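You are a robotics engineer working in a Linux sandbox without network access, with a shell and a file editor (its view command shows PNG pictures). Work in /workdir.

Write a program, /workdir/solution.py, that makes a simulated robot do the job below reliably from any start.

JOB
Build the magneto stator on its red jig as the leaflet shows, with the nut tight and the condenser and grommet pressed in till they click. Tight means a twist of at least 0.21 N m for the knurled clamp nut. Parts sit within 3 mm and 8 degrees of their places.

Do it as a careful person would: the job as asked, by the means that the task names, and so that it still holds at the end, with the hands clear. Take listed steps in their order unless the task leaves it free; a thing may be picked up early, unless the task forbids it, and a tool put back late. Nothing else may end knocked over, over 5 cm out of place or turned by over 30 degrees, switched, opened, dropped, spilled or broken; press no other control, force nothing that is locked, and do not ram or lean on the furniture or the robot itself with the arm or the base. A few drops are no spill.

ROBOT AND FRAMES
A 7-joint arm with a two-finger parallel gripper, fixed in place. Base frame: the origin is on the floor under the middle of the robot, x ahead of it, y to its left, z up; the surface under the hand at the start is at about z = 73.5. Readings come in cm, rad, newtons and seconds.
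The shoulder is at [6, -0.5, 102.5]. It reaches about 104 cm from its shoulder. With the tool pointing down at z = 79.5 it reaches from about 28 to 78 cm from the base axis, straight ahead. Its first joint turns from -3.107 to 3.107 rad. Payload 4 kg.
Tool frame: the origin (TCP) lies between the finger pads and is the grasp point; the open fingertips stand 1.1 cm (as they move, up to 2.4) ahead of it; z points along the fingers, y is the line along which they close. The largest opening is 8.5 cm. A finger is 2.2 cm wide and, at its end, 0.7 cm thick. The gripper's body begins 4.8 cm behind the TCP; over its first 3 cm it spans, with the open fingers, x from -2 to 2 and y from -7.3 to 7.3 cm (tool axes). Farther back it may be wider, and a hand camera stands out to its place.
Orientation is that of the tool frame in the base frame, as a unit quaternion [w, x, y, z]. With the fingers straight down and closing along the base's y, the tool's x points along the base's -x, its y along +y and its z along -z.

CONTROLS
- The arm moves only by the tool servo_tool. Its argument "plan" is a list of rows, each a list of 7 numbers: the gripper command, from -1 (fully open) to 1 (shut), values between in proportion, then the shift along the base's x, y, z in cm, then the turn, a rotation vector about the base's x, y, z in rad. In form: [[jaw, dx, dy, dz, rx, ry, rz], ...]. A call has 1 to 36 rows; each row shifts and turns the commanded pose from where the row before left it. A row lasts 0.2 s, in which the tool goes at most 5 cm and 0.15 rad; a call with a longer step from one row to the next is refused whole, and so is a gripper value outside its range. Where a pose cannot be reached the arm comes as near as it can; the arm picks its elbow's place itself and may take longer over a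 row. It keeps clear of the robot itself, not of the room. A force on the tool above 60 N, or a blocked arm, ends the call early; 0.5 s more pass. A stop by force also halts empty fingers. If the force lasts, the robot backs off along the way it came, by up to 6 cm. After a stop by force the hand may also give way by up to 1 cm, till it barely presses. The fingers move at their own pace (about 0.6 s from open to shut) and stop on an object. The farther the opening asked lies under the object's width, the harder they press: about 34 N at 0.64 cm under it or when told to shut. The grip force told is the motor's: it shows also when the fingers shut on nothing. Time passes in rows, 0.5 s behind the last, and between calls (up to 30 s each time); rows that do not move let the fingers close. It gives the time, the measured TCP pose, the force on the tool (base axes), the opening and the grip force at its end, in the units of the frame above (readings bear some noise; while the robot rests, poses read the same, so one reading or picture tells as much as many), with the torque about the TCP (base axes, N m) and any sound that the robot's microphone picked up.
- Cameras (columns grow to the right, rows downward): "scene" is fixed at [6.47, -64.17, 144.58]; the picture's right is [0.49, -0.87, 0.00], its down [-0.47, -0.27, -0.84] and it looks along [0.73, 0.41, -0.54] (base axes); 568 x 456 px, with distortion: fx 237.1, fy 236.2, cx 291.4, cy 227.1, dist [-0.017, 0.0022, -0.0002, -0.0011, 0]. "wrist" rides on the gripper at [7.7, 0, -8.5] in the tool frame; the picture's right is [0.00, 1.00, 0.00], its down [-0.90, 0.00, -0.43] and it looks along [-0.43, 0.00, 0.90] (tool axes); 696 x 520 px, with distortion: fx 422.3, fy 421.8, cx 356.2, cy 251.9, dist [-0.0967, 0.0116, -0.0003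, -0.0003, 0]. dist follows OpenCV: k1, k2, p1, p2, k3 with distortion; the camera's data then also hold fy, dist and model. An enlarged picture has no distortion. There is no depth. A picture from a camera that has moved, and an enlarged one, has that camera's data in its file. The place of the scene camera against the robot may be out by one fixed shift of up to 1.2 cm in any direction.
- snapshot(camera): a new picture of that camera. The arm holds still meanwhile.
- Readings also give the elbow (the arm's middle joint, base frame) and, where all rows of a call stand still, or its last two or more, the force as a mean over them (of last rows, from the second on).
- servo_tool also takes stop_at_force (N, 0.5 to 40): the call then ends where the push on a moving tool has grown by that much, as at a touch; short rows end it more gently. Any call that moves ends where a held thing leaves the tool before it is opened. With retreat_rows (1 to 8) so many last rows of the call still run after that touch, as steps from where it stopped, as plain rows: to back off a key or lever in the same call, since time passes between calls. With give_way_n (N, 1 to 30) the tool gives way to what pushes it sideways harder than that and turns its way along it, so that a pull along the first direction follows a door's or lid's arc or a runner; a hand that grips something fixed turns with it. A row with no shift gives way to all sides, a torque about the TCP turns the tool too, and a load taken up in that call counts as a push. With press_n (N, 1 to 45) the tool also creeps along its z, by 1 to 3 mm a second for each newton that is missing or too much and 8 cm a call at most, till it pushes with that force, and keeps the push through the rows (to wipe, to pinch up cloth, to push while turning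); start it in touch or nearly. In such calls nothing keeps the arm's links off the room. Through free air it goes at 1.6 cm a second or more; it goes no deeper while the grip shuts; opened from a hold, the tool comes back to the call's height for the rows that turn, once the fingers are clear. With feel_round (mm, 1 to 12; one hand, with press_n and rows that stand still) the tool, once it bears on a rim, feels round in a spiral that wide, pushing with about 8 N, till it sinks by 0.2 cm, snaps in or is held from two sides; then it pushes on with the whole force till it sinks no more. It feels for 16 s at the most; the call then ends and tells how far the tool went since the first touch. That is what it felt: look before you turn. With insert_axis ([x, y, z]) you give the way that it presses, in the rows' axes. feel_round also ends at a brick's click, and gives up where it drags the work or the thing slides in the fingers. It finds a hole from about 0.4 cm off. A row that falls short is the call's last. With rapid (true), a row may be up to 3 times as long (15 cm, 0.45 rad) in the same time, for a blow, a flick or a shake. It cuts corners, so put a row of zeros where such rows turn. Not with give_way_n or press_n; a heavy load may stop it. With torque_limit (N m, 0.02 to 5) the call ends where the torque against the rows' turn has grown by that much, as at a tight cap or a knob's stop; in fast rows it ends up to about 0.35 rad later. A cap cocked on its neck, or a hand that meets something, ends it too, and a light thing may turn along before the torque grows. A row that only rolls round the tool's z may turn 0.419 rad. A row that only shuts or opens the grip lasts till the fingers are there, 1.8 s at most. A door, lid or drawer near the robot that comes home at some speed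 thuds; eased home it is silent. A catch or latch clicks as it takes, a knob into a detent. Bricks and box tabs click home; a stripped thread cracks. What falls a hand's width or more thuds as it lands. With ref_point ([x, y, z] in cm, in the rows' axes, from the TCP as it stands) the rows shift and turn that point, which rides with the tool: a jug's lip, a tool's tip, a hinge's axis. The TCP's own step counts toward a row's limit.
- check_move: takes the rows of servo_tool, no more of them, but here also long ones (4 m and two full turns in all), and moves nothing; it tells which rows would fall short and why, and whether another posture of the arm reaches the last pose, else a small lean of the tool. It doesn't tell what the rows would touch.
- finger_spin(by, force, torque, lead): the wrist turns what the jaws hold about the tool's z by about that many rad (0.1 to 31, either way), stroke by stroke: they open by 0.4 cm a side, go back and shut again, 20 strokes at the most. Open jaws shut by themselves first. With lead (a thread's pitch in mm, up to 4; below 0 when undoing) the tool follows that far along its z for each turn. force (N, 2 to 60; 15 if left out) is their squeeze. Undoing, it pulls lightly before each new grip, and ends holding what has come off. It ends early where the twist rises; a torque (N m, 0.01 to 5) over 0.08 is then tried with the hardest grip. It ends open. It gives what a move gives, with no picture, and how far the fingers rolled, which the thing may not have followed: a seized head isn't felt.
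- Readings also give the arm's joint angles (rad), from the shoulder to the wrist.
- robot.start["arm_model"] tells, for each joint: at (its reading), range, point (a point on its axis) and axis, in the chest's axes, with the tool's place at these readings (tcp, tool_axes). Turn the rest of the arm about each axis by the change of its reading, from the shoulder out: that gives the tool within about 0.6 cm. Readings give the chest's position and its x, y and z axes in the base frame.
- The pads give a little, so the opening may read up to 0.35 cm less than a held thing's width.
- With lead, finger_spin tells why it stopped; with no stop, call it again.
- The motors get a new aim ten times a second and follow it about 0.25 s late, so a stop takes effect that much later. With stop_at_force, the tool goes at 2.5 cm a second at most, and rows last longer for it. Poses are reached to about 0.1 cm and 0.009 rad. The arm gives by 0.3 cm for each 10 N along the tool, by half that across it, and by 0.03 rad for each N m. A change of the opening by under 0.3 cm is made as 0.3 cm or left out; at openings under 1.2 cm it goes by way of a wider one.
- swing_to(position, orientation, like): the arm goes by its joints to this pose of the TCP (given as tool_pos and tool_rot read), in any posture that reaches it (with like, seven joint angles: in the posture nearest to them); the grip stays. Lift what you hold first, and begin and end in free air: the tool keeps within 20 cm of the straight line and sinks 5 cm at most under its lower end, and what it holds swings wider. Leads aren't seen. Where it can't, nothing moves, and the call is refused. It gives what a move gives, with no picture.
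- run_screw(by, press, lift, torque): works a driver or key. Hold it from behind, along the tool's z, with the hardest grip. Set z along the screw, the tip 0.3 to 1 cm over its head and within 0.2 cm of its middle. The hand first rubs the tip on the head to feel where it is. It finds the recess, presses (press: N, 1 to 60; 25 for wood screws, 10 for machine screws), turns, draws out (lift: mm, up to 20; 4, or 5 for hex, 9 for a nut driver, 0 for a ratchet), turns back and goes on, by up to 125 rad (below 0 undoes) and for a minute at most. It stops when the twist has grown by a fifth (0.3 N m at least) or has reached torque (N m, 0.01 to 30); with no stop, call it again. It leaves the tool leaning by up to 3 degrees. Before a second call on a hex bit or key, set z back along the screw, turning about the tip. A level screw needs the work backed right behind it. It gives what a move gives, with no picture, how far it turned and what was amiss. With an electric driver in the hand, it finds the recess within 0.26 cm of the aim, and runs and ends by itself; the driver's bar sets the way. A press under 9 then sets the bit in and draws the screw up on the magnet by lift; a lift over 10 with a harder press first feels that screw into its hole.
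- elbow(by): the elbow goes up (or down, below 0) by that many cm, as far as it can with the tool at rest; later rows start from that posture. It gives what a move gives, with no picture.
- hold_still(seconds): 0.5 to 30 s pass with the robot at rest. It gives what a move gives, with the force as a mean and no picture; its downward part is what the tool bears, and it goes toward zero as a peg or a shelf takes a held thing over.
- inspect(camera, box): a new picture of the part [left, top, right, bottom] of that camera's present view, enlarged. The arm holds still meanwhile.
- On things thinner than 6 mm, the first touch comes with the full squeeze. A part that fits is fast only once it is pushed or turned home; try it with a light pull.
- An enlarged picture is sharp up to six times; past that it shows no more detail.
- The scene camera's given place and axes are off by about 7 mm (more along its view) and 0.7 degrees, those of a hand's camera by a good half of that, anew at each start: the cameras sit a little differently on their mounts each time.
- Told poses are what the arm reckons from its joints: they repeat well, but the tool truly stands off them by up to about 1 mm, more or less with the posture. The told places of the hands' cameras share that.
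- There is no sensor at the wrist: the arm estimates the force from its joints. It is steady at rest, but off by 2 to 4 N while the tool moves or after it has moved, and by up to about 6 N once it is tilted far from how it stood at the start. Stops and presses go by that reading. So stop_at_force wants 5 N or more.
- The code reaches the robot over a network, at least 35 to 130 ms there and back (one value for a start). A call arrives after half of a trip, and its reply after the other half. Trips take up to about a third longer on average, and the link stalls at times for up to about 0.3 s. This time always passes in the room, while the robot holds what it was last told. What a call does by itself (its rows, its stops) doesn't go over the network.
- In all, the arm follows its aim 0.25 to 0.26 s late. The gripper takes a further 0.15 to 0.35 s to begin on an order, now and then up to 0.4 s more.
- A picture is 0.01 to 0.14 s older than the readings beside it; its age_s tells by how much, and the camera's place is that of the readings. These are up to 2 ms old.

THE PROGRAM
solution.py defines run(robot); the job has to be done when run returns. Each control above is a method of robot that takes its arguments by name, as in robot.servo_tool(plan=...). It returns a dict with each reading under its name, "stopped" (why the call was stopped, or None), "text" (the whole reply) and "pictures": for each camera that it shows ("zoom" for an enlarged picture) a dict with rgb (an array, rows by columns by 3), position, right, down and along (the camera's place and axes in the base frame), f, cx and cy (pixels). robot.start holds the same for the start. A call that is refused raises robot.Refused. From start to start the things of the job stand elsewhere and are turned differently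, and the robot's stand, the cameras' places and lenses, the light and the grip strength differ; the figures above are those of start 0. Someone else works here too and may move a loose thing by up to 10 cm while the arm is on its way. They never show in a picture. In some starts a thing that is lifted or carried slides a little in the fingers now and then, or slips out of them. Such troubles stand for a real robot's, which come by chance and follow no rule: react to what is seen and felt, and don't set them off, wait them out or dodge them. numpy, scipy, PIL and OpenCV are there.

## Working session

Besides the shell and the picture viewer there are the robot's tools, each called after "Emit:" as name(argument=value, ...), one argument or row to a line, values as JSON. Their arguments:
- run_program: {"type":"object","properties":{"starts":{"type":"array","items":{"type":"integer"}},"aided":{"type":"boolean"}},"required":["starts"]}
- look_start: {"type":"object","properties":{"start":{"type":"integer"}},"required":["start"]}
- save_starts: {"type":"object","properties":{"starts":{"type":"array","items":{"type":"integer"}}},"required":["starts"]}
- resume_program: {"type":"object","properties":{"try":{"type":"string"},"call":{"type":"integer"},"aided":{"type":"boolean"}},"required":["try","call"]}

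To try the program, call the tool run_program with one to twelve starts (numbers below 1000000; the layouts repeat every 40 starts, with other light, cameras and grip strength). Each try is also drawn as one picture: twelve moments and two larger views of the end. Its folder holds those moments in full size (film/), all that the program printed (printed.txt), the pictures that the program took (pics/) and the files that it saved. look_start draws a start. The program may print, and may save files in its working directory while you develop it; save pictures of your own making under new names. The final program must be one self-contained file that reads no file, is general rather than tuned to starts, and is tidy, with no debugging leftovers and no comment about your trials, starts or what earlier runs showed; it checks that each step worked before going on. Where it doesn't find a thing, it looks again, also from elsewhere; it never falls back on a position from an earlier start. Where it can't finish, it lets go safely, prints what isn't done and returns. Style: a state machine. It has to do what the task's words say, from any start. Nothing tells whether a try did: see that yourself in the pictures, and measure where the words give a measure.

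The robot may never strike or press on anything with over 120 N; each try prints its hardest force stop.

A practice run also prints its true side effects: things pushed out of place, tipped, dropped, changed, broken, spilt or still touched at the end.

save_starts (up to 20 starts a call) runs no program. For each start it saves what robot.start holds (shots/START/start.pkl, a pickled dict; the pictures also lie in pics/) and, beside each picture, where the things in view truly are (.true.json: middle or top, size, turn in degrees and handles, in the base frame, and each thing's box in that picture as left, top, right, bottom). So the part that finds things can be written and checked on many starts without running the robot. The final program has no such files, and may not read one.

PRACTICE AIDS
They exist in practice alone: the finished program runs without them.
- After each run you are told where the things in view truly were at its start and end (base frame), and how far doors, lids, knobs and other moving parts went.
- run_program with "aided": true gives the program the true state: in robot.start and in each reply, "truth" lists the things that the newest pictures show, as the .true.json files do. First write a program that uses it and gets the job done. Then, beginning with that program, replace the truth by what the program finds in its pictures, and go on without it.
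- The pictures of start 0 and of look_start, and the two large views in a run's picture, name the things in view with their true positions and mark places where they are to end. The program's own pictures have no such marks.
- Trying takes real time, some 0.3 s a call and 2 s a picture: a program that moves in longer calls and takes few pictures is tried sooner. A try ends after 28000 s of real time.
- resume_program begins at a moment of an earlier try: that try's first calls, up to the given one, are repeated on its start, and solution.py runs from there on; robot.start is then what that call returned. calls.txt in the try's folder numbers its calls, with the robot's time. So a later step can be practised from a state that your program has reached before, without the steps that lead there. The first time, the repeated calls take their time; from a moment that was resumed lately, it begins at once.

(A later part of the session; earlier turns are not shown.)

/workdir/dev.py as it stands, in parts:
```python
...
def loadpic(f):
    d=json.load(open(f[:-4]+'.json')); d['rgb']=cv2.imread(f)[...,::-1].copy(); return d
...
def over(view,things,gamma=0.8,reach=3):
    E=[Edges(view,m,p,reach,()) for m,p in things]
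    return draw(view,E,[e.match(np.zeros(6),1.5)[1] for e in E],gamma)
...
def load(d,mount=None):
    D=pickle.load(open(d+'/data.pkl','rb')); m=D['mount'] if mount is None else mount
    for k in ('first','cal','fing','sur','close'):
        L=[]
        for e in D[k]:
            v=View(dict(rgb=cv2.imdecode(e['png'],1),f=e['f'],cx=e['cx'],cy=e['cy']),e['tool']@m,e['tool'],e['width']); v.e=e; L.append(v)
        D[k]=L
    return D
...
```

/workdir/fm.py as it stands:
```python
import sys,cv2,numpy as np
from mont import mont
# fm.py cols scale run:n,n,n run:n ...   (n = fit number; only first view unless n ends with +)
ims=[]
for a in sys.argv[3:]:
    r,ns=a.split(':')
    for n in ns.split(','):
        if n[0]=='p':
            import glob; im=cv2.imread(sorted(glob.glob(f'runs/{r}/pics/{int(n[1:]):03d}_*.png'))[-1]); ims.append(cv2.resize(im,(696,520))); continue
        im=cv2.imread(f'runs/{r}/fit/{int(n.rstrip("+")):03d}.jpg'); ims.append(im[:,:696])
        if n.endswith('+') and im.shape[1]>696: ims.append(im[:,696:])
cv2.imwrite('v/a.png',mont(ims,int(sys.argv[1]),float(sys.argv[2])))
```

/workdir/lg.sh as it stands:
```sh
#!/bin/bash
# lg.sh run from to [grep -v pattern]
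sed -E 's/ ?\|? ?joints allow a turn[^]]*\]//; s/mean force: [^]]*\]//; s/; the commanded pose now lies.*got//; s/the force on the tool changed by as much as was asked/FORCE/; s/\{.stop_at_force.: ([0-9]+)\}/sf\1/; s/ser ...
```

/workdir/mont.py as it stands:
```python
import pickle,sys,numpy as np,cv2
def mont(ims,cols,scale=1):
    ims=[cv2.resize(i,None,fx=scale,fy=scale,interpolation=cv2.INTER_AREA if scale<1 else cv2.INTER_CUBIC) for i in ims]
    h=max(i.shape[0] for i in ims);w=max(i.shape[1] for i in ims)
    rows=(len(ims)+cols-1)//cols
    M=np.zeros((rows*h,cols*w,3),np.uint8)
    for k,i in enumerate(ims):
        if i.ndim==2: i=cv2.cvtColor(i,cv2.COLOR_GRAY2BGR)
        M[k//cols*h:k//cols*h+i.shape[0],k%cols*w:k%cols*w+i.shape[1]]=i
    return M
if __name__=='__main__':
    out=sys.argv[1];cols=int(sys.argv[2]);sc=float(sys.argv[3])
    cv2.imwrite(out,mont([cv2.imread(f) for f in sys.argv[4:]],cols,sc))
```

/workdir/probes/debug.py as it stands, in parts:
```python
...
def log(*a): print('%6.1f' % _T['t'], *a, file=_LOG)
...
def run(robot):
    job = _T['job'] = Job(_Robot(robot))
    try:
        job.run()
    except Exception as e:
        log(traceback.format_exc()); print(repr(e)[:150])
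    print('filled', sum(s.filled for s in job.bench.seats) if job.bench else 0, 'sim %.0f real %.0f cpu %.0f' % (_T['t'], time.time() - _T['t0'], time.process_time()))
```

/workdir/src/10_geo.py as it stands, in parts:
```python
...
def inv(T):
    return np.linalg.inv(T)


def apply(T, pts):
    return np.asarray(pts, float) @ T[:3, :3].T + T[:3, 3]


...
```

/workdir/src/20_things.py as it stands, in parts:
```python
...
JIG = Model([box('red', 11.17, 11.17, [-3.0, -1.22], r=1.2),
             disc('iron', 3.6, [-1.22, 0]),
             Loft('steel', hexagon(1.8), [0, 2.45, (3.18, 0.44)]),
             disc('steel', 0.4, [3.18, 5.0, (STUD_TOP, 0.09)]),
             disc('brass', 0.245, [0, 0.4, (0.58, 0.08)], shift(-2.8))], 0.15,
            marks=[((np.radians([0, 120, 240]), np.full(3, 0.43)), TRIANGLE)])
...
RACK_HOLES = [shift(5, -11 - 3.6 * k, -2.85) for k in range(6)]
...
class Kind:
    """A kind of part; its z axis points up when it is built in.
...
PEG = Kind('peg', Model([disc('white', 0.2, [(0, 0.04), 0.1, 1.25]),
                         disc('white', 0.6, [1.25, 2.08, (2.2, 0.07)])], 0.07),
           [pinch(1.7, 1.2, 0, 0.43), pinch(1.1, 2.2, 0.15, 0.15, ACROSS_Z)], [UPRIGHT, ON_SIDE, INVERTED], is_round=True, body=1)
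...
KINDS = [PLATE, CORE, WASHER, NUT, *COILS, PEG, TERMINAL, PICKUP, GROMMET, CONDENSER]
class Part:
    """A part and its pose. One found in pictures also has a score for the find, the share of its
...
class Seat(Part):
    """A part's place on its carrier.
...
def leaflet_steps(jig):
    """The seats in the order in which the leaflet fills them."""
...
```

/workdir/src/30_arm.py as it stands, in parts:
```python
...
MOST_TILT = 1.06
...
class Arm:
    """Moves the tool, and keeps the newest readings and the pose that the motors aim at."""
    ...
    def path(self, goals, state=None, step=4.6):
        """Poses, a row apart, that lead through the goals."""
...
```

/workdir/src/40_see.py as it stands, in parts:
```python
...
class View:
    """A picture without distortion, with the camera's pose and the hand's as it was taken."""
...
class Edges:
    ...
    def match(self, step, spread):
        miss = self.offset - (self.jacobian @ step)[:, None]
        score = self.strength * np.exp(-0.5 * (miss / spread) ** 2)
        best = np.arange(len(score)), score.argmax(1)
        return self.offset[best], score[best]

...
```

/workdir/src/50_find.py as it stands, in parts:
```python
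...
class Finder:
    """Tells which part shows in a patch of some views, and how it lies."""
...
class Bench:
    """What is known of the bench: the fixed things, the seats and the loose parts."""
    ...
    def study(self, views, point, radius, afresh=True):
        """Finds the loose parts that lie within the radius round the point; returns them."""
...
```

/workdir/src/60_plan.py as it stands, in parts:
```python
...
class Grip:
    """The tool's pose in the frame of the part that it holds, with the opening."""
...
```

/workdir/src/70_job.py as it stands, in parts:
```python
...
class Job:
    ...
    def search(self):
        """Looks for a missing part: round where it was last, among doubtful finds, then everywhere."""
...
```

```bash
cd /workdir; ./lg.sh 013_start1 | awk '/NEXT_SEAT pickup/{f=1} f' | cut -c1-260 | head -75; grep -h KEYS runs/013_*/log.txt | cut -c1-200 | sort | uniq -c
```

```text
 212.2 NEXT_SEAT pickup p48 (real 259 cpu 30)
 212.2 CHOOSE grommet p48 
 212.2 LOCATE grommet p48 
 215.0 #136 10 [ -7.66 -22.85 9.1 ] F [ 1. -0. 0.] w 8.51 e136 q7 0.3
 217.8 #138 11 [ -8.29 -27.99 9.14] F [ 1. -0. 0.] w 8.51 e137 q7 -0.4
 217.8 study grommet [-12.5 -24.5 -3.4] t0 s16/0.93
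 217.8 PICK grommet p50 
 217.8 plan w1.70 tilt0 camlo u0.60 d0.30 play0.55
 222.1 #140 9 [-13.01 -24.42 2.34] F [ 1. -1. 0.] w 2.75 e135 q7 -0.1
 222.1 fit37 pick sup 0.88 seen 13 shift [-0.01 -0.06 0.03] turn [-0. 0.1 -1.6]
 223.1 #142 1 [-13.09 -24.59 1.35] F [0. 1. 1.] w 2.75 e135 q7 -0.1
 225.5 #143 9 sf7 [-13.06 -24.54 -0.74] F [ 1. -0. 1.] w 2.75 e134 q7 -0.1
 226.8 #144 1 [-13.06 -24.54 -0.74] F [1. 0. 1.] w 1.67 e134 q7 -0.1 
 228.2 #145 4 [-13.04 -24.56 2.25] F [-1. 1. 0.] w 1.67 e135 q7 -0.1
 228.2 CARRY grommet p51 
 231.6 #146 14 [-3.38 5.67 5.48] F [ 1. -1. 0.] w 1.67 e134 q7 -1.4
 231.6 ALIGN grommet p51 
 231.6 fit38 refit_grip sup 0.95 seen 11 shift [ 0.07 -0. -0.03] turn [-0.1 -0. 0. ]
 231.6 fit39 refit_grip sup 0.95 seen 11 shift [ 0.08 -0. -0.04] turn [-0.1 0.1 0.1]
 231.6 fit40 refit_carrier sup 0.96 seen 23 shift [ 0.08 -0.02 0.01] turn [0. 0. 0.2]
 232.5 #148 1 [-3.35 5.64 5.53] F [ 1. -1. 0.] w 1.67 e134 q7 -1.4
 234.0 #149 5 sf7 [-3.28 5.63 4.34] F [ 1. -1. 1.] w 1.67 e134 q7 -1.4
 234.0 fit41 refit_grip sup 0.96 seen 11 shift [ 0.01 -0. -0.01] turn [-0.1 0. -0. ]
 234.0 fit42 refit_grip sup 0.96 seen 11 shift [ 0.01 -0. -0.02] turn [-0.1 0.1 -0.1]
 234.0 fit43 refit_carrier sup 0.98 seen 17 shift [-0.03 0.05 0. ] turn [-0. 0. 0.]
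 234.9 #151 1 sf7 [-3.39 5.76 4.36] F [ 1. -2. 1.] w 1.67 e134 q7 -1.4
 234.9 INSERT grommet p53 
 238.3 KEYS {'stopped in row 13': "FORCE"}
 238.3 #152 13 sf7 [-3.31 5.7 3.55] F [1. 0. 1.] w 1.67 e134 q7 -1.4 | stopped in row 13: FORCE
 241.4 KEYS {'heard': 'snap'}
 241.4 #153 13 sf28 [-3.29 5.77 3.23] F [-4. -0. 21.] w 1.67 e134 q7 -1.4 | heard: snap
 243.4 #154 1 [-3.32 5.75 3.37] F [ 1. -0. 0.] w 2.29 e134 q7 -1.4 
 244.6 #155 3 [-3.42 5.75 7.11] F [ 2. -1. 0.] w 2.29 e135 q7 -1.4
 244.6 CHECK grommet p53 
 246.4 #156 6 [-0.42 0.91 12.49] F [ 0. -1. 0.] w 8.51 e136 q7 -1.3
 249.2 #158 11 [ 1.85 5.28 12.52] F [ 1. -1. 1.] w 8.51 e133 q7 -0.5
 249.2 fit44 refit_carrier sup 0.96 seen 38 shift [ 0.01 -0.06 -0.01] turn [-0.1 0. -0.6]
 249.2 fit45 seated sup 0.89 seen 25 shift [-0.04 0.01 0.03] turn [-0.5 0.3 -0.1]
 249.2 PRESS grommet p55 
 251.3 #160 6 [-2.99 5.1 5.08] F [ 1. -0. 0.] w 0.0 e133 q7 -0.6
 254.7 KEYS {'stopped in row 14': "FORCE"}
 254.7 #161 14 sf6 [-2.98 5.14 4.09] F [ 2. -2. 1.] w 0.0 e133 q7 -0.6 | stopped in row 14: FORCE
 258.5 #162 16 sf40 [-2.9 5.25 3.95] F [-8. -2. 32.] w 0.0 e133 q7 -0.6
 259.6 #163 3 [-2.99 5.16 7.26] F [0. 0. 0.] w 0.0 e134 q7 -0.5
 259.6 CHECK grommet p55 
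 261.5 #164 6 [ 1.94 5.22 12.55] F [-0. -1. 0.] w 8.51 e133 q7 -0.5
 263.5 #166 7 [-2.1 12.47 11.93] F [ 2. -0. -0.] w 8.51 e133 q7 -0.2
 263.5 fit46 refit_carrier sup 0.97 seen 47 shift [0.06 0.06 0.07] turn [ 0.3 -0. -0.2]
 263.5 fit47 seated sup 0.93 seen 25 shift [0.03 0.04 0.08] turn [-0.1 -0.7 -0.1]
 263.5 PRESS grommet p57 
 266.0 #168 6 [-2.89 5.25 5.26] F [ 1. -1. -0.] w 0.0 e133 q7 -0.1
 269.4 #169 14 sf6 [-2.87 5.22 4.09] F [ 0. -0. 2.] w 0.0 e132 q7 -0.1 | stopped in row 14: FORCE
 273.1 #170 16 sf40 [-2.79 5.34 3.95] F [-8. -1. 31.] w 0.0 e132 q7 -0.1
 274.4 #171 3 [-2.89 5.23 7.29] F [1. 0. 0.] w 0.0 e133 q7 -0.1
 274.4 CHECK grommet p57 
 276.2 #172 6 [-1.96 12.53 11.98] F [ 1. -0. -1.] w 8.51 e133 q7 -0.2
 280.7 #174 19 [-3.97 12.51 12.02] F [ 2. -1. -1.] w 8.51 e129 q7 1.6
 280.7 fit48 refit_carrier sup 0.87 seen 63 shift [-0.01 -0.02 0. ] turn [-0. 0. -0.4]
 280.7 fit49 seated sup 0.68 seen 25 shift [-0.03 0.04 -0.04] turn [-0.4 -0.6 -0.2]
 280.7 fit50 seated sup 0.71 seen 25 shift [-0.02 0.03 -0.47] turn [1.1 1.2 0.2]
 280.7 PRESS grommet p59 
 282.6 #176 6 [-2.8 5.27 5.1 ] F [ 1. 0. -0.] w 0.0 e126 q7 1.7
 285.9 #177 14 sf6 [-2.85 5.18 4.09] F [ 0. -1. 1.] w 0.0 e126 q7 1.7 | stopped in row 14: FORCE
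 289.6 #178 16 sf40 [-2.72 5.29 3.97] F [-5. -3. 30.] w 0.0 e126 q7 1.6
 290.8 #179 3 [-2.85 5.21 7.31] F [ 2. -1. -0.] w 0.0 e128 q7 1.7
 290.8 CHECK grommet p59 
 293.0 #180 8 [-5.33 9.46 12.56] F [ 0. -1. 0.] w 8.51 e132 q7 1.2
 295.9 #182 11 [-0.49 9.54 12.61] F [ 1. 0. -0.] w 8.51 e132 q7 0.4
 295.9 fit51 refit_carrier sup 0.73 seen 67 shift [-0.02 0.03 0.01] turn [ 0. -0. -0.3]
 295.9 fit52 seated sup 0.71 seen 25 shift [-0.01 -0.01 -0.06] turn [ 0.6 -0.7 0. ]
 295.9 fit53 seated sup 0.70 seen 25 shift [-0.02 -0.01 -0.57] turn [ 0.5 -0.7 -0. ]
 295.9 PRESS grommet p61 
 298.4 #184 6 [-2.87 5.32 5.12] F [ 1. 0. -1.] w 0.0 e131 q7 0.3
 301.4 #185 14 sf6 [-2.82 5.23 4.1 ] F [ 1. -1. 2.] w 0.0 e131 q7 0.3 | stopped in row 13: FORCE
 305.2 #186 16 sf40 [-2.74 5.32 3.98] F [-6. -2. 32.] w 0.0 e131 q7 0.3
      1    1.4    KEYS {"joints allow a turn about the tool's z of": [6.283, -0.349]}
      1    1.7    KEYS {"joints allow a turn about the tool's z of": [0.349, -6.283]}
      1    2.3    KEYS {"joints allow a turn about the tool's z of": [0.349, -6.283]}
      2    7.8    KEYS {"joints allow a turn about the tool's z of": [1.745, -5.411]}
      1    7.8    KEYS {"joints allow a turn about the tool's z of": [2.269, -4.712]}
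      1   18.9    KEYS {'mean force': [0.48, -0.15, 1.73]}
      1   19.6    KEYS {'mean force': [-0.07, -0.42, -0.02]}
      1   24.5    KEYS {'mean force': [1.09, 0.13, -1.18]}
      1   27.6    KEYS {'mean force': [0.65, -0.62, -1.06]}
      1   28.2    KEYS {'mean force': [1.22, 0.88, 0.12]}
      1   28.5    KEYS {'mean force': [0.25, 0.41, 0.59]}
      1   31.0    KEYS {'out of reach, approached as far as the arm can': 'row 1 (row 1: joint 1 at its end (1 is at the shoulder); short by 2.3 cm and 0.035 rad)'}
      1   89.6    KEYS {'stopped in row 23': "the force on the tool changed by as much as was asked; the commanded pose now lies on the row's line, as far along as the tool got"}
      1   94.5    KEYS {'stopped in row 23': "the force on the tool changed by as much as was asked; the commanded pose now lies on the row's line, as far along as the tool got"}
      1   99.4    KEYS {'stopped in row 23': "the force on the tool changed by as much as was asked; the commanded pose now lies on the row's line, as far along as the tool got"}
      1   99.5    KEYS {'stopped in row 23': "the force on the tool changed by as much as was asked; the commanded pose now lies on the row's line, as far along as the tool got"}
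      1  104.3    KEYS {'stopped in row 23': "the force on the tool changed by as much as was asked; the commanded pose now lies on the row's line, as far along as the tool got"}
      1  131.3    KEYS {'stopped in row 11': "the force on the tool changed by as much as was asked; the commanded pose now lies on the row's line, as far along as the tool got"}
      1  139.1    KEYS {'stopped in row 11': "the force on the tool changed by as much as was asked; the commanded pose now lies on the row's line, as far along as the tool got"}
      1  143.6    KEYS {'stopped in row 11': "the force on the tool changed by as much as was asked; the commanded pose now lies on the row's line, as far along as the tool got"}
      1  145.6    KEYS {'stopped in row 11': "the force on the tool changed by as much as was asked; the commanded pose now lies on the row's line, as far along as the tool got"}
      1  169.0    KEYS {'stopped in row 16': "the force on the tool changed by as much as was asked; the commanded pose now lies on the row's line, as far along as the tool got"}
      1  194.1    KEYS {'stopped in row 21': "the force on the tool changed by as much as was asked; the commanded pose now lies on the row's line, as far along as the tool got"}
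      1  225.5    KEYS {'stopped in row 14': "the force on the tool changed by as much as was asked; the commanded pose now lies on the row's line, as far along as the tool got"}
      1  238.3    KEYS {'stopped in row 13': "the force on the tool changed by as much as was asked; the commanded pose now lies on the row's line, as far along as the tool got"}
      1  241.4    KEYS {'heard': 'snap'}
      1  254.7    KEYS {'stopped in row 14': "the force on the tool changed by as much as was asked; the commanded pose now lies on the row's line, as far along as the tool got"}
      1  265.2    KEYS {'stopped in row 20': "the force on the tool changed by as much as was asked; the commanded pose now lies on the row's line, as far along as the tool got"}
      1  298.4    KEYS {'stopped in row 16': "the force on the tool changed by as much as was asked; the commanded pose now lies on the row's line, as far along as the tool got"}
      1  309.6    KEYS {'the tool went since the first touch': [-0.23, -0.17, -1.11], 'stopped in row 2': 'it sank and bears again, or is held from two sides; the commanded pose is now the measured one'}
      1  356.7    KEYS {'stopped in row 16': "the force on the tool changed by as much as was asked; the commanded pose now lies on the row's line, as far along as the tool got"}
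      1  368.5    KEYS {'stopped in row 16': "the force on the tool changed by as much as was asked; the commanded pose now lies on the row's line, as far along as the tool got"}
      1  371.6    KEYS {'stopped in row 13': "the force on the tool changed by as much as was asked; the commanded pose now lies on the row's line, as far along as the tool got"}
      1  372.4    KEYS {'stopped in row 16': "the force on the tool changed by as much as was asked; the commanded pose now lies on the row's line, as far along as the tool got"}
      1  403.6    KEYS {'heard': 'snap'}
      1  476.6    KEYS {'stopped in row 14': "the force on the tool changed by as much as was asked; the commanded pose now lies on the row's line, as far along as the tool got"}
      1  487.0    KEYS {'stopped in row 13': "the force on the tool changed by as much as was asked; the commanded pose now lies on the row's line, as far along as the tool got"}
      1  490.1    KEYS {'heard': 'snap'}
      1  502.1    KEYS {'stopped in row 13': "the force on the tool changed by as much as was asked; the commanded pose now lies on the row's line, as far along as the tool got"}
      1  505.2    KEYS {'heard': 'snap'}
      1  518.3    KEYS {'stopped in row 14': "the force on the tool changed by as much as was asked; the commanded pose now lies on the row's line, as far along as the tool got"}
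      1  532.8    KEYS {'stopped in row 12': "the force on the tool changed by as much as was asked; the commanded pose now lies on the row's line, as far along as the tool got"}
      1  555.1    KEYS {'stopped in row 13': "the force on the tool changed by as much as was asked; the commanded pose now lies on the row's line, as far along as the tool got"}
      1  575.3    KEYS {'heard': 'snap'}
      1  587.0    KEYS {'stopped in row 14': "the force on the tool changed by as much as was asked; the commanded pose now lies on the row's line, as far along as the tool got"}
      1  602.2    KEYS {'stopped in row 12': "the force on the tool changed by as much as was asked; the commanded pose now lies on the row's line, as far along as the tool got"}
```

```bash
cd /workdir && ./lg.sh 013_start2 | cut -c1-260 | tail -32
```

```text
 1.4 CALIBRATE p1 
 3.4 #3 6 [64.36 12.94 93.72] F [ 0. -0. 0.] w 8.52 e119 q7 2.8
 5.0 #5 5 [50.48 18.93 90.44] F [ 2. 0. -0.] w 8.52 e121 q7 2.3
 12.9 #7 36 [59.08 13.24 92.19] F [ 1. -2. -1.] w 8.52 e133 q7 -1.6
 13.8 #8 2 [59.45 13.01 92.21] F [ 1. 0. -1.] w 8.52 e133 q7 -1.7
 17.3 #10 14 [57.12 9. 93.78] F [ 2. -0. 2.] w 8.52 e131 q7 -0.3
 18.9 #12 4 [57.1 22.38 92.1 ] F [ 3. -0. 0.] w 8.52 e128 q7 -0.5
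 23.2 #14 14 [40.16 21.05 94.58] F [ 1. 0. -1.] w 8.52 e140 q7 -2.1
 24.5 KEYS {'mean force': [1.09, 0.13, -1.18]}
 24.5 #15 1 [40.18 21.05 94.61] F [ 1. 0. -1.] w 5.0 e140 q7 -2.1 
 25.8 #17 1 [40.18 21.05 94.61] F [ 1. 0. -1.] w 2.0 e140 q7 -2.1 
 25.8 SURVEY p8 
 30.1 #19 5 [-15.34 12.96 17.99] F [ 1. 0. -0.] w 8.52 e127 q7 -2.4
 31.0 KEYS {'out of reach, approached as far as the arm can': 'row 1 (row 1: joint 1 at its end (1 is at the shoulder); short by 2.3 cm and 0.035 rad)'}
 31.0 #21 5 [-15.35 12.96 17.96] F [ 1. 0. -0.] w 8.52 e127 q7 -2.4 out of reach, approached as far as the arm can: row 1 (row 1: joint 1 at its end (1 is at the shoulder); short by 2.3 cm and 0.035 rad)
 31.0 RECOVER the arm did not arrive p9 
 32.1 #22 3 [-15.4 12.98 21.98] F [ 0. -1. -1.] w 8.52 e130 q7 -2.3
 32.1 SURVEY p9 
 33.0 #23 3 [-15.17 12.91 21.94] F [-1. -1. -0.] w 8.52 e131 q7 -2.3 out of reach, approached as far as the arm can: row 1 (row 1: joint 1 at its end (1 is at the shoulder); short by 0.3 cm and 0.017 rad)
 33.0 RECOVER the arm did not arrive p9 
 34.3 #24 3 [-15.21 12.86 26.02] F [0. 0. 1.] w 8.52 e131 q7 -2.3
 34.3 SURVEY p9 
 35.1 #25 10 [-15.21 12.85 25.99] F [0. 0. 1.] w 8.52 e131 q7 -2.3 out of reach, approached as far as the arm can: row 1 (row 1: joint 1 at its end (1 is at the shoulder); short by 2.4 cm and 0.017 rad)
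 35.1 RECOVER the arm did not arrive p9 
 36.1 #26 3 [-15.09 12.69 28.08] F [ 0. -0. 0.] w 8.52 e134 q7 -2.2 out of reach, approached as far as the arm can: row 2 (row 2: joint 1 at its end (1 is at the shoulder); short by 1.0 cm and 0.017 rad)
 36.1 SURVEY p9 
 37.0 #27 10 [-15.97 13.47 28.16] F [ 0. 1. -2.] w 8.52 e132 q7 -2.3 out of reach, approached as far as the arm can: row 1 (row 1: joint 1 at its end (1 is at the shoulder); short by 0.9 cm and 0.0 rad)
 37.0 RECOVER the arm did not arrive p9 
 38.0 #28 3 [-15.96 13.35 30.32] F [ 0. 0. -1.] w 8.52 e133 q7 -2.3 out of reach, approached as far as the arm can: row 2 (row 2: joint 1 at its end (1 is at the shoulder); short by 0.9 cm and 0.0 rad)
 38.0 SURVEY p9 
 38.0 GIVE_UP too many tries at searching the bench p9 
 38.9 #29 5 [-15.8 13.27 31.33] F [ 1. -1. -1.] w 8.52 e133 q7 -2.3 out of reach, approached as far as the arm can: row 2 (row 2: joint 1 at its end (1 is at the shoulder); short by 1.9 cm and 0.0 rad)
```

```bash
cd /workdir && python3 - <<'E'
import pickle,numpy as np,glob
np.set_printoptions(suppress=True,precision=2,linewidth=200)
for s in range(40):
    d=pickle.load(open(f'shots/{s}/start.pkl','rb')); print(s,np.array(d['joint angles']),np.array(d['tool_pos']).round(0),np.array(d['elbow']).round(0), np.array(d['chest position']).round(1)) if s<14 or abs(d['joint angles'][0])>1 or abs(d['joint angles'][2])>1 else None
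d=pickle.load(open('shots/0/start.pkl','rb'))
print({k:(np.array(v).round(2).tolist() if k!='note' and not isinstance(v,str) else v) for k,v in d['arm_model'].items()})
E
head -3 runs/013_start2/log.txt | cut -c1-250; ls runs/013_start2; head -12 runs/013_start2/calls.txt | cut -c1-200
```

```text
0 [-0.01  0.23  0.42  1.55 -0.09  1.39 -2.71] [ 44. -13. 107.] [ 16.  -1. 143.] [  0.   -0.  102.5]
1 [-0.41  0.46  0.43  1.26 -0.19  1.45 -2.32] [ 45. -31. 105.] [ 23.  -8. 140.] [ -0.   -0.  102.5]
2 [ 2.22 -0.86  1.33  1.62  0.84  1.72  2.29] [ 46.  -1. 105.] [ 26. -24. 130.] [ -0.    0.  102.5]
3 [-0.01  0.29 -0.63  1.71  0.18  1.2   2.48] [ 40.  18. 101.] [ 18.  -1. 143.] [  0.    0.  102.5]
4 [ 0.9   0.29 -0.03  1.57  0.01  1.29  2.21] [ 31.  34. 103.] [ 14.   9. 143.] [ -0.   -0.  102.5]
5 [ 0.11  0.33 -0.56  1.4   0.17  1.46  2.48] [ 43.  20. 108.] [ 19.   1. 143.] [  0.   -0.  102.5]
6 [ 2.12 -0.86  1.33  1.63  0.84  1.71  2.4 ] [ 46.  -5. 104.] [ 23. -26. 130.] [ -0.   -0.  102.5]
7 [ 0.9   0.44  0.03  1.36 -0.01  1.34  2.27] [ 37.  38. 102.] [ 18.  14. 141.] [ -0.   -0.  102.5]
8 [ 0.08  0.49  0.73  1.38 -0.32  1.39 -2.49] [ 51. -17. 103.] [ 26.   1. 139.] [ -0.   -0.  102.5]
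9 [ 0.17  0.42  0.75  1.55 -0.3   1.29 -2.53] [ 48. -15. 101.] [ 23.   2. 141.] [ -0.    0.  102.5]
10 [-0.81  0.45 -1.39  1.57  0.44  1.49  2.54] [ 43.   5. 108.] [ 17. -14. 141.] [ -0.    0.  102.5]
11 [ 0.59  0.45 -0.11  1.22  0.05  1.47  2.44] [ 45.  30. 106.] [ 22.  10. 140.] [ -0.    0.  102.5]
12 [ 0.76  0.28 -0.03  1.47  0.01  1.4   2.35] [ 36.  30. 107.] [ 15.   8. 143.] [ -0.    0.  102.5]
13 [-0.59  0.47  0.18  1.43 -0.08  1.26 -2.37] [ 43. -32.  99.] [ 21. -11. 140.] [ -0.    0.  102.5]
17 [-0.59  0.39 -1.09  1.45  0.34  1.51  2.65] [ 46.   6. 109.] [ 18.  -9. 142.] [ -0.    0.  102.5]
19 [-1.01  0.31 -0.02  1.49  0.01  1.34 -2.16] [ 30. -36. 105.] [ 12. -11. 143.] [ -0.   -0.  102.5]
20 [-0.5   0.28 -1.04  1.52  0.24  1.48  2.59] [ 42.  11. 109.] [ 15.  -6. 143.] [  0.    0.  102.5]
21 [ 1.07  0.31 -0.01  1.56  0.    1.28  2.06] [ 26.  38. 102.] [ 13.  11. 143.] [  0.    0.  102.5]
26 [-0.56  0.44 -1.12  1.59  0.41  1.36  2.54] [ 45.   8. 104.] [ 20. -10. 141.] [  0.    0.  102.5]
31 [ 0.71  0.66  1.45  1.62 -0.67  1.45 -2.35] [ 49.  -5. 100.] [ 27.  16. 135.] [  0.   -0.  102.5]
36 [ 2.16 -0.73  1.39  1.52  0.73  1.73  2.46] [ 46.  -2. 109.] [ 22. -22. 134.] [  0.    0.  102.5]
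37 [ 2.17 -0.76  1.37  1.52  0.75  1.74  2.43] [ 46.  -2. 108.] [ 23. -23. 134.] [ -0.   -0.  102.5]
   0.0 FIND_JIG   p0 
   1.4    KEYS {"joints allow a turn about the tool's z of": [6.283, -0.349]}
   1.4     #1 servo_ 4  [ 55.21  -1.16 108.87] F [-0.  0. -1.] w 8.52 e129 q7 2.7 joints allow a turn about the tool's z of: [6.283, -0.349]
calls.txt
film
film.png
log.txt
pics
printed.txt
solution.py
state.pkl
1 1.4 s servo_tool
2 1.4 s inspect
3 3.4 s servo_tool
4 3.4 s inspect
5 5.0 s servo_tool
6 5.1 s inspect
7 12.9 s servo_tool
8 13.8 s servo_tool
9 13.9 s inspect
10 17.3 s servo_tool
11 17.4 s inspect
12 18.9 s servo_toolTraceback (most recent call last):
  File "<stdin>", line 6, in <module>
numpy._core._exceptions._UFuncOutputCastingError: Cannot cast ufunc 'multiply' output from dtype('float64') to dtype('bool') with casting rule 'same_kind'
```

```bash
cd /workdir && cat > ev.sh <<'E'
#!/bin/bash
# ev.sh run... : compact state sequence per seat; only lines that differ from the plain sequence
for r in "$@"; do python3 - "$r" <<'P'
import sys,re
r=sys.argv[1]; cur=None; out=[]
ab={'CHOOSE':'c','LOCATE':'l','PICK':'p','CARRY':'y','ALIGN':'a','INSERT':'i','CHECK':'k','PUSH_COIL':'u','TIGHTEN':'t','PRESS':'P','SET_DOWN':'D','LEAVE':'v','REVIEW':'r','SEARCH':'S','SURVEY':'V','MAKE_ROOM':'M','NEXT_SEAT':'','FIND_JIG':'j','CALIBRATE':'b','FINISH':'f','NUDGE':'N'}
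for l in open(f'/workdir/runs/{r}/log.txt'):
    m=re.match(r'\s*([\d.]+) ([A-Z_]{4,}) (.*?)\s*p\d+',l)
    if m:
        t,s,k=m.groups()
        if s=='NEXT_SEAT' or cur is None: cur=[float(t),'','']; out.append(cur)
        if s in ab: cur[2]+=ab[s]; cur[1]=cur[1] or (k if s!='NEXT_SEAT' else '')
        else: cur[2]+='[%s %s]'%(s[:3],' '.join(k.split()[-3:]))
    elif 'since the first touch' in l and '#' in l: cur[2]+='~'
    elif 'heard' in l and '#' in l: cur[2]+='<%s>'%re.search(r'heard: ([\w ,]+)',l).group(1).strip()
    elif 'Error' in l: cur[2]+=l.strip()
plain=('clpyaik','clpyaiuk','clpyaitk','clpyai<snap>k','clpyai<click>k','r','f','jbV','')
print(r,'|',' | '.join('%.0f %s %s'%(t,k[:6],s) for t,k,s in out if s not in plain))
P
done
E
chmod +x ev.sh; ./ev.sh 013_start{0,1,3,4,5}; grep -h loose runs/013_*/log.txt | cut -c1-330
```

```text
013_start0 | 400 gromme clpyDvlp[REC no free way]clplpyai<snap>kPkPkPkPkP[GIV pressing it in]
013_start1 | 212 gromme clpyai<snap>kPkPkPkPkP[GIV pressing it in]
013_start3 | 201 green  clpyDvlpyaiuk | 342 gromme clpyDvlpyai<snap>kPkPkPkPkP[GIV pressing it in]
013_start4 | 279 peg clpyai~k | 411 gromme clpyDvlpMclplplcSclcSclpyDvlpyaikP<snap>kPkPkPkP[GIV pressing it in]
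013_start5 | 379 pickup clcSclpyaik | 422 gromme clpyDvlpyDvlpyai<snap>kPkPkPkPkP[GIV pressing it in]
  42.6    loose Counter({'peg': 6, 'copper coil': 4, 'core': 1, 'washer': 1, 'back plate': 1, 'blue coil': 1, 'nut': 1, 'green coil': 1, 'pickup': 1, 'condenser': 1, 'terminal block': 1, 'grommet': 1}) lumps []
  45.4    loose Counter({'peg': 6, 'copper coil': 4, 'core': 1, 'washer': 1, 'back plate': 1, 'pickup': 1, 'nut': 1, 'green coil': 1, 'condenser': 1, 'blue coil': 1, 'terminal block': 1, 'grommet': 1}) lumps []
  54.7    loose Counter({'peg': 6, 'copper coil': 4, 'washer': 1, 'back plate': 1, 'core': 1, 'terminal block': 1, 'nut': 1, 'green coil': 1, 'condenser': 1, 'pickup': 1, 'grommet': 1, 'blue coil': 1}) lumps []
  51.5    loose Counter({'peg': 6, 'copper coil': 4, 'core': 1, 'washer': 1, 'back plate': 1, 'terminal block': 1, 'nut': 1, 'blue coil': 1, 'green coil': 1, 'pickup': 1, 'condenser': 1, 'grommet': 1}) lumps []
  51.0    loose Counter({'peg': 6, 'copper coil': 3, 'grommet': 2, 'pickup': 2, 'core': 1, 'washer': 1, 'back plate': 1, 'green coil': 1, 'nut': 1, 'terminal block': 1, 'condenser': 1, 'blue coil': 1}) lumps []
```

```bash
cd /workdir && ./lg.sh 013_start4 411 580 | grep -v ' #\|KEYS\|refit_carrier' | cut -c1-200; echo; ./lg.sh 013_start0 400 470 | grep -v 'KEYS\|refit_carrier' | cut -c1-160
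```

```text
 416.9 study grommet [ 19.1 -28.6 -3.4] t180 s17/0.82
 416.9 PICK grommet p95 
 416.9 plan w1.70 tilt55 camhi u-0.85 d0.10 play0.55
 425.3 fit93 pick sup 0.76 seen 20 shift [-0.01 0.03 0.01] turn [-0.1 0.2 -1. ]
 431.4 CARRY grommet p96 
 431.4 SET_DOWN grommet p96 
 438.9 fit94 refit_grip sup 0.84 seen 19 shift [ 0.02 0.01 -0.04] turn [-1.2 -0.2 -0.4]
 438.9 fit95 refit_grip sup 0.83 seen 19 shift [ 0.03 0.01 -0.04] turn [-2. -0.2 0.2]
 442.5 LEAVE grommet p97 
 444.9 LOCATE grommet p97 
 451.0 study grommet [-5.9 16. -2.4] t12 s7/0.52
 451.0 PICK grommet p99 
 451.0 MAKE_ROOM grommet p99 
 451.0 CHOOSE grommet p99 
 451.0 LOCATE grommet p99 
 460.0 study grommet [-5.9 16. -2.4] t10 s7/0.53
 460.0 PICK grommet p101 
 460.0 plan w1.70 tilt10 camlo u-0.30 d0.30 play0.55
 465.3 fit96 pick sup 0.23 seen 13 shift [-0.06 -0.07 0. ] turn [-0. 0.1 -0.7]
 465.3 LOCATE grommet p102 
 470.1 study grommet [-5.7 15.7 -2.4] t49 s8/0.54
 470.1 PICK grommet p104 
 470.1 plan w1.70 tilt49 camlo u0.60 d0.30 play0.55
 475.2 fit97 pick sup 0.34 seen 13 shift [-0.13 0.12 -0. ] turn [-0. -0.1 3.1]
 475.2 LOCATE grommet p105 
 482.9 study 
 482.9 CHOOSE grommet p107 
 482.9 SEARCH grommet p107 
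 487.9 study washer [-6.8 27.4 -2.2] t0 s31/1.00; grommet [-6. 15.6 -2.4] t180 s14/0.80
 487.9 CHOOSE grommet p108 
 487.9 LOCATE grommet p108 
 493.2 study 
 493.2 CHOOSE grommet p110 
 493.2 SEARCH grommet p110 
 498.1 study washer [-6.7 27.4 -2. ] t0 s28/0.86; grommet [-6.1 16. -2.3] t90 s16/0.94
 498.1 CHOOSE grommet p111 
 498.1 LOCATE grommet p111 
 505.1 study grommet [-6.2 16. -2.3] t90 s12/0.66
 505.1 PICK grommet p113 
 505.1 plan w1.70 tilt38 camlo u0.60 d0.00 play0.25
 509.7 fit98 pick sup 0.92 seen 13 shift [0. 0.02 0.03] turn [0.1 0.1 0. ]
 515.4 CARRY grommet p114 
 515.4 SET_DOWN grommet p114 
 520.5 fit99 refit_grip sup 0.93 seen 12 shift [ 0.04 -0.02 0.04] turn [1.3 0. 1.6]
 520.5 fit100 refit_grip sup 0.92 seen 12 shift [ 0.04 -0.02 0.05] turn [1.2 0. 1.9]
 524.0 LEAVE grommet p115 
 526.3 LOCATE grommet p115 
 534.2 study grommet [-6.1 16. -2.4] t0 s17/0.95
 534.2 PICK grommet p117 
 534.2 plan w1.70 tilt0 camhi u-0.30 d0.30 play0.55
 538.0 fit101 pick sup 0.91 seen 13 shift [-0.03 -0. 0. ] turn [-0.1 -0.1 0.1]
 543.8 CARRY grommet p118 
 548.8 ALIGN grommet p118 
 548.8 fit102 refit_grip sup 0.96 seen 11 shift [-0. -0. 0.03] turn [ 0.4 0.5 -0. ]
 548.8 fit103 refit_grip sup 0.96 seen 11 shift [-0.01 -0.01 0.04] turn [ 0.5 0.5 -0.1]
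 551.1 fit105 refit_grip sup 0.96 seen 11 shift [ 0.01 0. -0.03] turn [-0.1 -0.2 -0. ]
 551.1 fit106 refit_grip sup 0.95 seen 11 shift [ 0.03 0. -0.04] turn [-0.1 -0.1 0.1]
 552.0 INSERT grommet p120 
 561.7 CHECK grommet p120 
 566.4 fit109 seated sup 0.92 seen 25 shift [0.01 0.07 0.22] turn [ 0.2 -0.5 0.2]
 566.4 PRESS grommet p122 
 576.5 CHECK grommet p122 

 402.8 #280 12 [ -2.08 -39.07 8.77] F [0. 1. 2.] w 8.52 e125 q7 -1.2
 406.5 #282 15 [ -0.65 -34.78 9.54] F [-1. 1. 1.] w 8.52 e126 q7 -2.7
 406.5 study grommet [ 4.7 -35.4 -3.4] t180 s18/0.90
 406.5 PICK grommet p95 
 406.5 plan w1.70 tilt60 camhi u-0.85 d0.10 play0.55
 415.3 #284 34 [ 2.96 -35.84 1.32] F [ 1. 2. -0.] w 2.84 e106 q7 1.1
 415.3 fit91 pick sup 0.81 seen 21 shift [0.12 0.1 0.02] turn [ 0.1 -0. 0.1]
 416.2 #286 1 [ 3.09 -35.77 0.39] F [2. 1. 2.] w 2.84 e105 q7 1.1
 418.6 #287 9 sf7 [ 3.09 -35.77 -1.8 ] F [2. 0. 1.] w 2.84 e103 q7 1.1
 419.5 #288 1 [ 3.08 -35.76 -1.78] F [2. 1. 1.] w 1.68 e103 q7 1.1 
 420.9 #289 4 [ 3.07 -35.72 1.18] F [ 2. 0. -2.] w 1.68 e106 q7 1.1
 420.9 CARRY grommet p96 
 420.9 SET_DOWN grommet p96 
 426.4 #290 19 [ -7.47 -26.46 1.68] F [-0. 0. 3.] w 1.68 e127 q7 0.8
 426.4 fit92 refit_grip sup 0.90 seen 19 shift [ 0.01 -0.01 -0.08] turn [-0. -0.1 0.6]
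 426.4 fit93 refit_grip sup 0.88 seen 19 shift [ 0.02 -0.01 -0.08] turn [-0.4 -0.1 0.8]
 427.4 #292 1 [ -7.47 -26.62 0.36] F [0. 1. 3.] w 1.68 e127 q7 0.8
 429.9 #293 10 sf5 [ -7.5 -26.57 -0.38] F [1. 0. 3.] w 1.68 e126 q7 0.8
 429.9 LEAVE grommet p97 
 430.9 #294 1 [ -7.5 -26.57 -0.38] F [0. 1. 2.] w 2.57 e126 q7 0.8 
 432.1 #295 3 [ -7.49 -26.58 3.6 ] F [-1. 2. 2.] w 2.57 e128 q7 0.9
 432.1 LOCATE grommet p97 
 435.3 #296 13 [ -3.29 -26.08 10.89] F [-1. 0. 1.] w 8.52 e132 q7 0.6
 438.0 #298 10 [ -7.43 -22.88 10.88] F [ 0. -0. 2.] w 8.52 e133 q7 1.4
 438.0 study grommet [ -8.3 -27.5 -2.3] t90 s7/0.51
 438.0 PICK grommet p99 
 438.0 plan w1.70 tilt30 camlo u0.00 d0.10 play0.55
 438.0 RECOVER grommet no free way p99 
 441.1 #300 3 [ -7.38 -22.88 14.91] F [2. 1. 0.] w 2.75 e134 q7 1.5
 441.1 CHOOSE grommet p99 
 441.1 LOCATE grommet p99 
 443.1 #301 7 [ -5.11 -23.42 10.64] F [0. 2. 3.] w 8.52 e132 q7 1.0
 445.8 #303 10 [-10.32 -22.79 10.62] F [1. 0. 1.] w 8.52 e133 q7 1.9
 445.8 study grommet [ -8.1 -27.7 -2.6] t52 s6/0.53
 445.8 PICK grommet p101 
 445.8 plan w1.70 tilt52 camhi u-0.60 d0.30 play0.55
 454.4 #305 32 [ -8.21 -26.11 2.71] F [1. 1. 4.] w 2.84 e124 q7 -2.2
 454.4 fit94 pick sup 0.32 seen 14 shift [ 0.08 -0.12 0. ] turn [ 0.2 -0. 4.9]
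 454.4 LOCATE grommet p102 
 459.3 #307 21 [-13.33 -26.99 10.4 ] F [1. 1. 2.] w 8.52 e136 q7 -2.5
 462.0 #309 10 [-11.32 -31.76 10.36] F [0. 1. 1.] w 8.52 e135 q7 -1.6
 462.0 study grommet [ -8.2 -27.4 -2.4] t59 s15/0.92
 462.0 PICK grommet p104 
 462.0 plan w1.70 tilt59 camhi u-0.60 d0.30 play0.55
```

```bash
cd /workdir && ls runs/013_start4/pics | sed -n '97,101p'; python3 fm.py 4 0.5 013_start4:96,97,98 013_start0:94,95 && python3 - <<'E'
import glob,cv2
from mont import mont
ims=[]
for r,ns in (('013_start4',(98,99,106,107,112,113)),('013_start0',(98,99,100,101,103,104))):
    fs=sorted(glob.glob(f'/workdir/runs/{r}/pics/*zoom.png'))
    ims+=[cv2.resize(cv2.imread(fs[n-1]),(696,520))[100:420,150:550] for n in ns]
cv2.imwrite('/workdir/v/b.png',mont(ims,6,0.7))
E
```

```text
149_zoom.json
149_zoom.png
156_zoom.json
156_zoom.png
159_zoom.json
```

View /workdir/v/b.png

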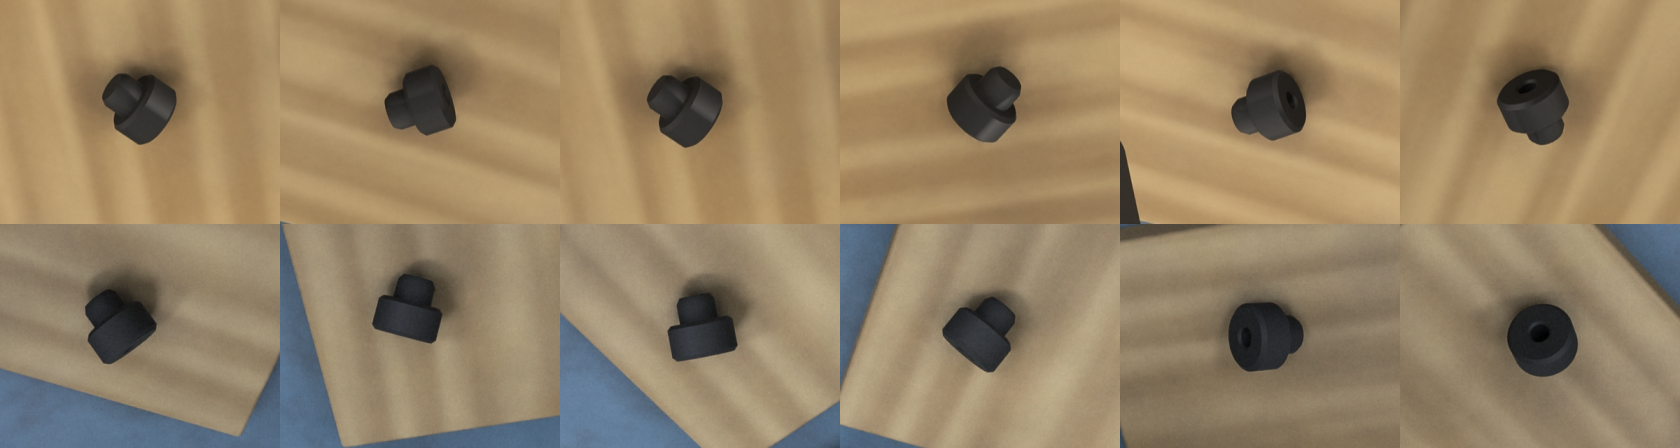

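```bash
cd /workdir && cat > rs.py <<'E'
"""Replay of a run's state.pkl: R=Run('013_start4'); R.view(n); B,arm,S=R.at(t)"""
from dev import *
import time
KN={k.name:k for k in KINDS}
class Run:
    def __init__(s,r):
        s.r=r; d=pickle.load(open(f'runs/{r}/state.pkl','rb')); s.states=d['states']; s.views={v[0]:v for v in d['views']}
        s.files=sorted(glob.glob(f'runs/{r}/pics/*zoom.png'),key=lambda f:int(os.path.basename(f).split('_')[0])); s.start=int(r.split('start')[1])
    def view(s,n):
        _,t,pose,tool,w=s.views[n]; return View(loadpic(s.files[n-1]),pose,tool,w)
    def at(s,t,k=-1):
        S=[x for x in s.states if x['t']<=t+0.06]; S=[x for x in S if x['t']==S[-1]['t']][k]
        B=Bench.__new__(Bench); B.jig=Part(Kind('jig',JIG,[],[]),S['jig']); B.colour=S['colour']; B.leaflet=S['leaflet']
        full=leaflet_steps(B.jig); B.seats=[]; i=0
        for name,at,filled in S['seats']:
            while full[i].kind.name!=name: i+=1
            full[i].at,full[i].filled=at,filled; B.seats.append(full[i]); i+=1
        B.rack=[Seat(PEG,Part(B.jig.kind,B.jig.pose),at,1.25,.7,tilt=MOST_TILT) for at in RACK_HOLES]
        B.loose=[Part(KN[n],T) for n,T in S['loose']]; B.lumps=[Part(KN[n],T) for n,T in S['lumps']]
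        class FR: start=pickle.load(open('shots/0/start.pkl','rb'))
        arm=Arm(FR); arm.pose=arm.aim=S['tool']; arm.roll=S['roll']
        S=dict(S); S['seat']=None if S['seat'] is None else B.seats[S['seat']]
        if S['part']: S['part']=next((p for p in B.loose if np.allclose(p.pose,S['part'][1])),Part(KN[S['part'][0]],S['part'][1]))
        if S['grip']: S['grip']=Grip(KN[S['grip'][0]],*S['grip'][1:])
        return B,arm,S
def desc(B,p): return '%s %s t%.0f s%.1f/%.2f'%(p.kind.name,apply(inv(B.jig.pose),p.middle).round(1),np.degrees(np.arccos(np.clip(p.pose[2,2],-1,1))),p.score,p.support)
E
cat > g1.py <<'E'
from rs import *
pol=Finder.polish
def P(self,kind,pose):
    r=pol(self,kind,pose)
    if len(sys.argv)>1: print('     t%.0f ->'%np.degrees(np.arccos(np.clip(pose[2,2],-1,1))),desc(B,r))
    return r
Finder.polish=P
ims=[]
for r,cases in (('013_start4',((444.9,98),(451,100),(475.2,106),(498.1,112))),('013_start0',((432.1,98),(441.1,100),(454.4,103)))):
    R=Run(r)
    for t,n in cases[:1 if len(sys.argv)>1 else 9]:
        B,arm,S=R.at(t); vs=[R.view(n),R.view(n+1)]; t0=time.time()
        f=B.study(vs,S['part'].middle,3); print(r,n,[desc(B,p) for p in f],'%.1fs'%(time.time()-t0))
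        ims+=[over(v,[p.solid for p in f])[150:370,220:480] for v in vs]
cv2.imwrite('v/a.png',mont(ims,7,0.9))
E
python3 g1.py v
```

```text
     t55 -> grommet [-6.2 15.7 -2.2] t62 s6.1/0.46
     t0 -> grommet [-5.9 15.9 -2.5] t12 s6.8/0.50
     t90 -> grommet [-6.1 15.7 -2.3] t68 s6.3/0.45
     t180 -> grommet [-6.1 15.6 -2.4] t172 s5.1/0.42
     t114 -> pickup [-6.1 16.4 -1.6] t119 s0.4/0.28
     t90 -> pickup [-5.9 16.  -1.9] t91 s2.3/0.32
     t90 -> pickup [-6.4 15.6 -2.3] t101 s-3.2/0.22
     t168 -> grommet [-5.9 16.  -1.7] t177 s4.4/0.41
     t68 -> grommet [-6.1 15.7 -2.3] t66 s6.4/0.46
     t0 -> grommet [-5.9 16.  -2.4] t12 s7.0/0.52
     t90 -> grommet [-6.1 15.8 -2.2] t102 s6.9/0.49
     t180 -> grommet [-6.  15.6 -2.2] t176 s5.6/0.43
     t114 -> pickup [-6.2 16.1 -1.7] t119 s1.3/0.32
     t90 -> pickup [-6.  16.  -1.7] t95 s1.2/0.29
     t90 -> pickup [-6.4 15.6 -2.3] t100 s-3.1/0.21
     t168 -> grommet [-6.  16.  -1.8] t166 s3.0/0.39
013_start4 98 ['grommet [-5.9 16.  -2.4] t12 s7.0/0.52'] 1.7s
     t63 -> grommet [ -8.  -27.6  -2.3] t53 s6.0/0.51
     t90 -> grommet [ -8.3 -27.5  -2.3] t97 s6.9/0.51
     t0 -> grommet [ -8.1 -27.5  -2.8] t6 s5.9/0.49
     t180 -> grommet [ -8.2 -27.6  -2.7] t173 s4.5/0.47
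     t101 -> pickup [ -8.1 -27.3  -1.6] t104 s1.1/0.37
     t90 -> pickup [ -8.2 -27.3  -1.7] t87 s0.4/0.37
     t83 -> grommet [ -7.7 -27.6  -2.5] t74 s3.0/0.46
013_start0 98 ['grommet [ -8.3 -27.5  -2.3] t90 s6.9/0.51'] 0.8s
```

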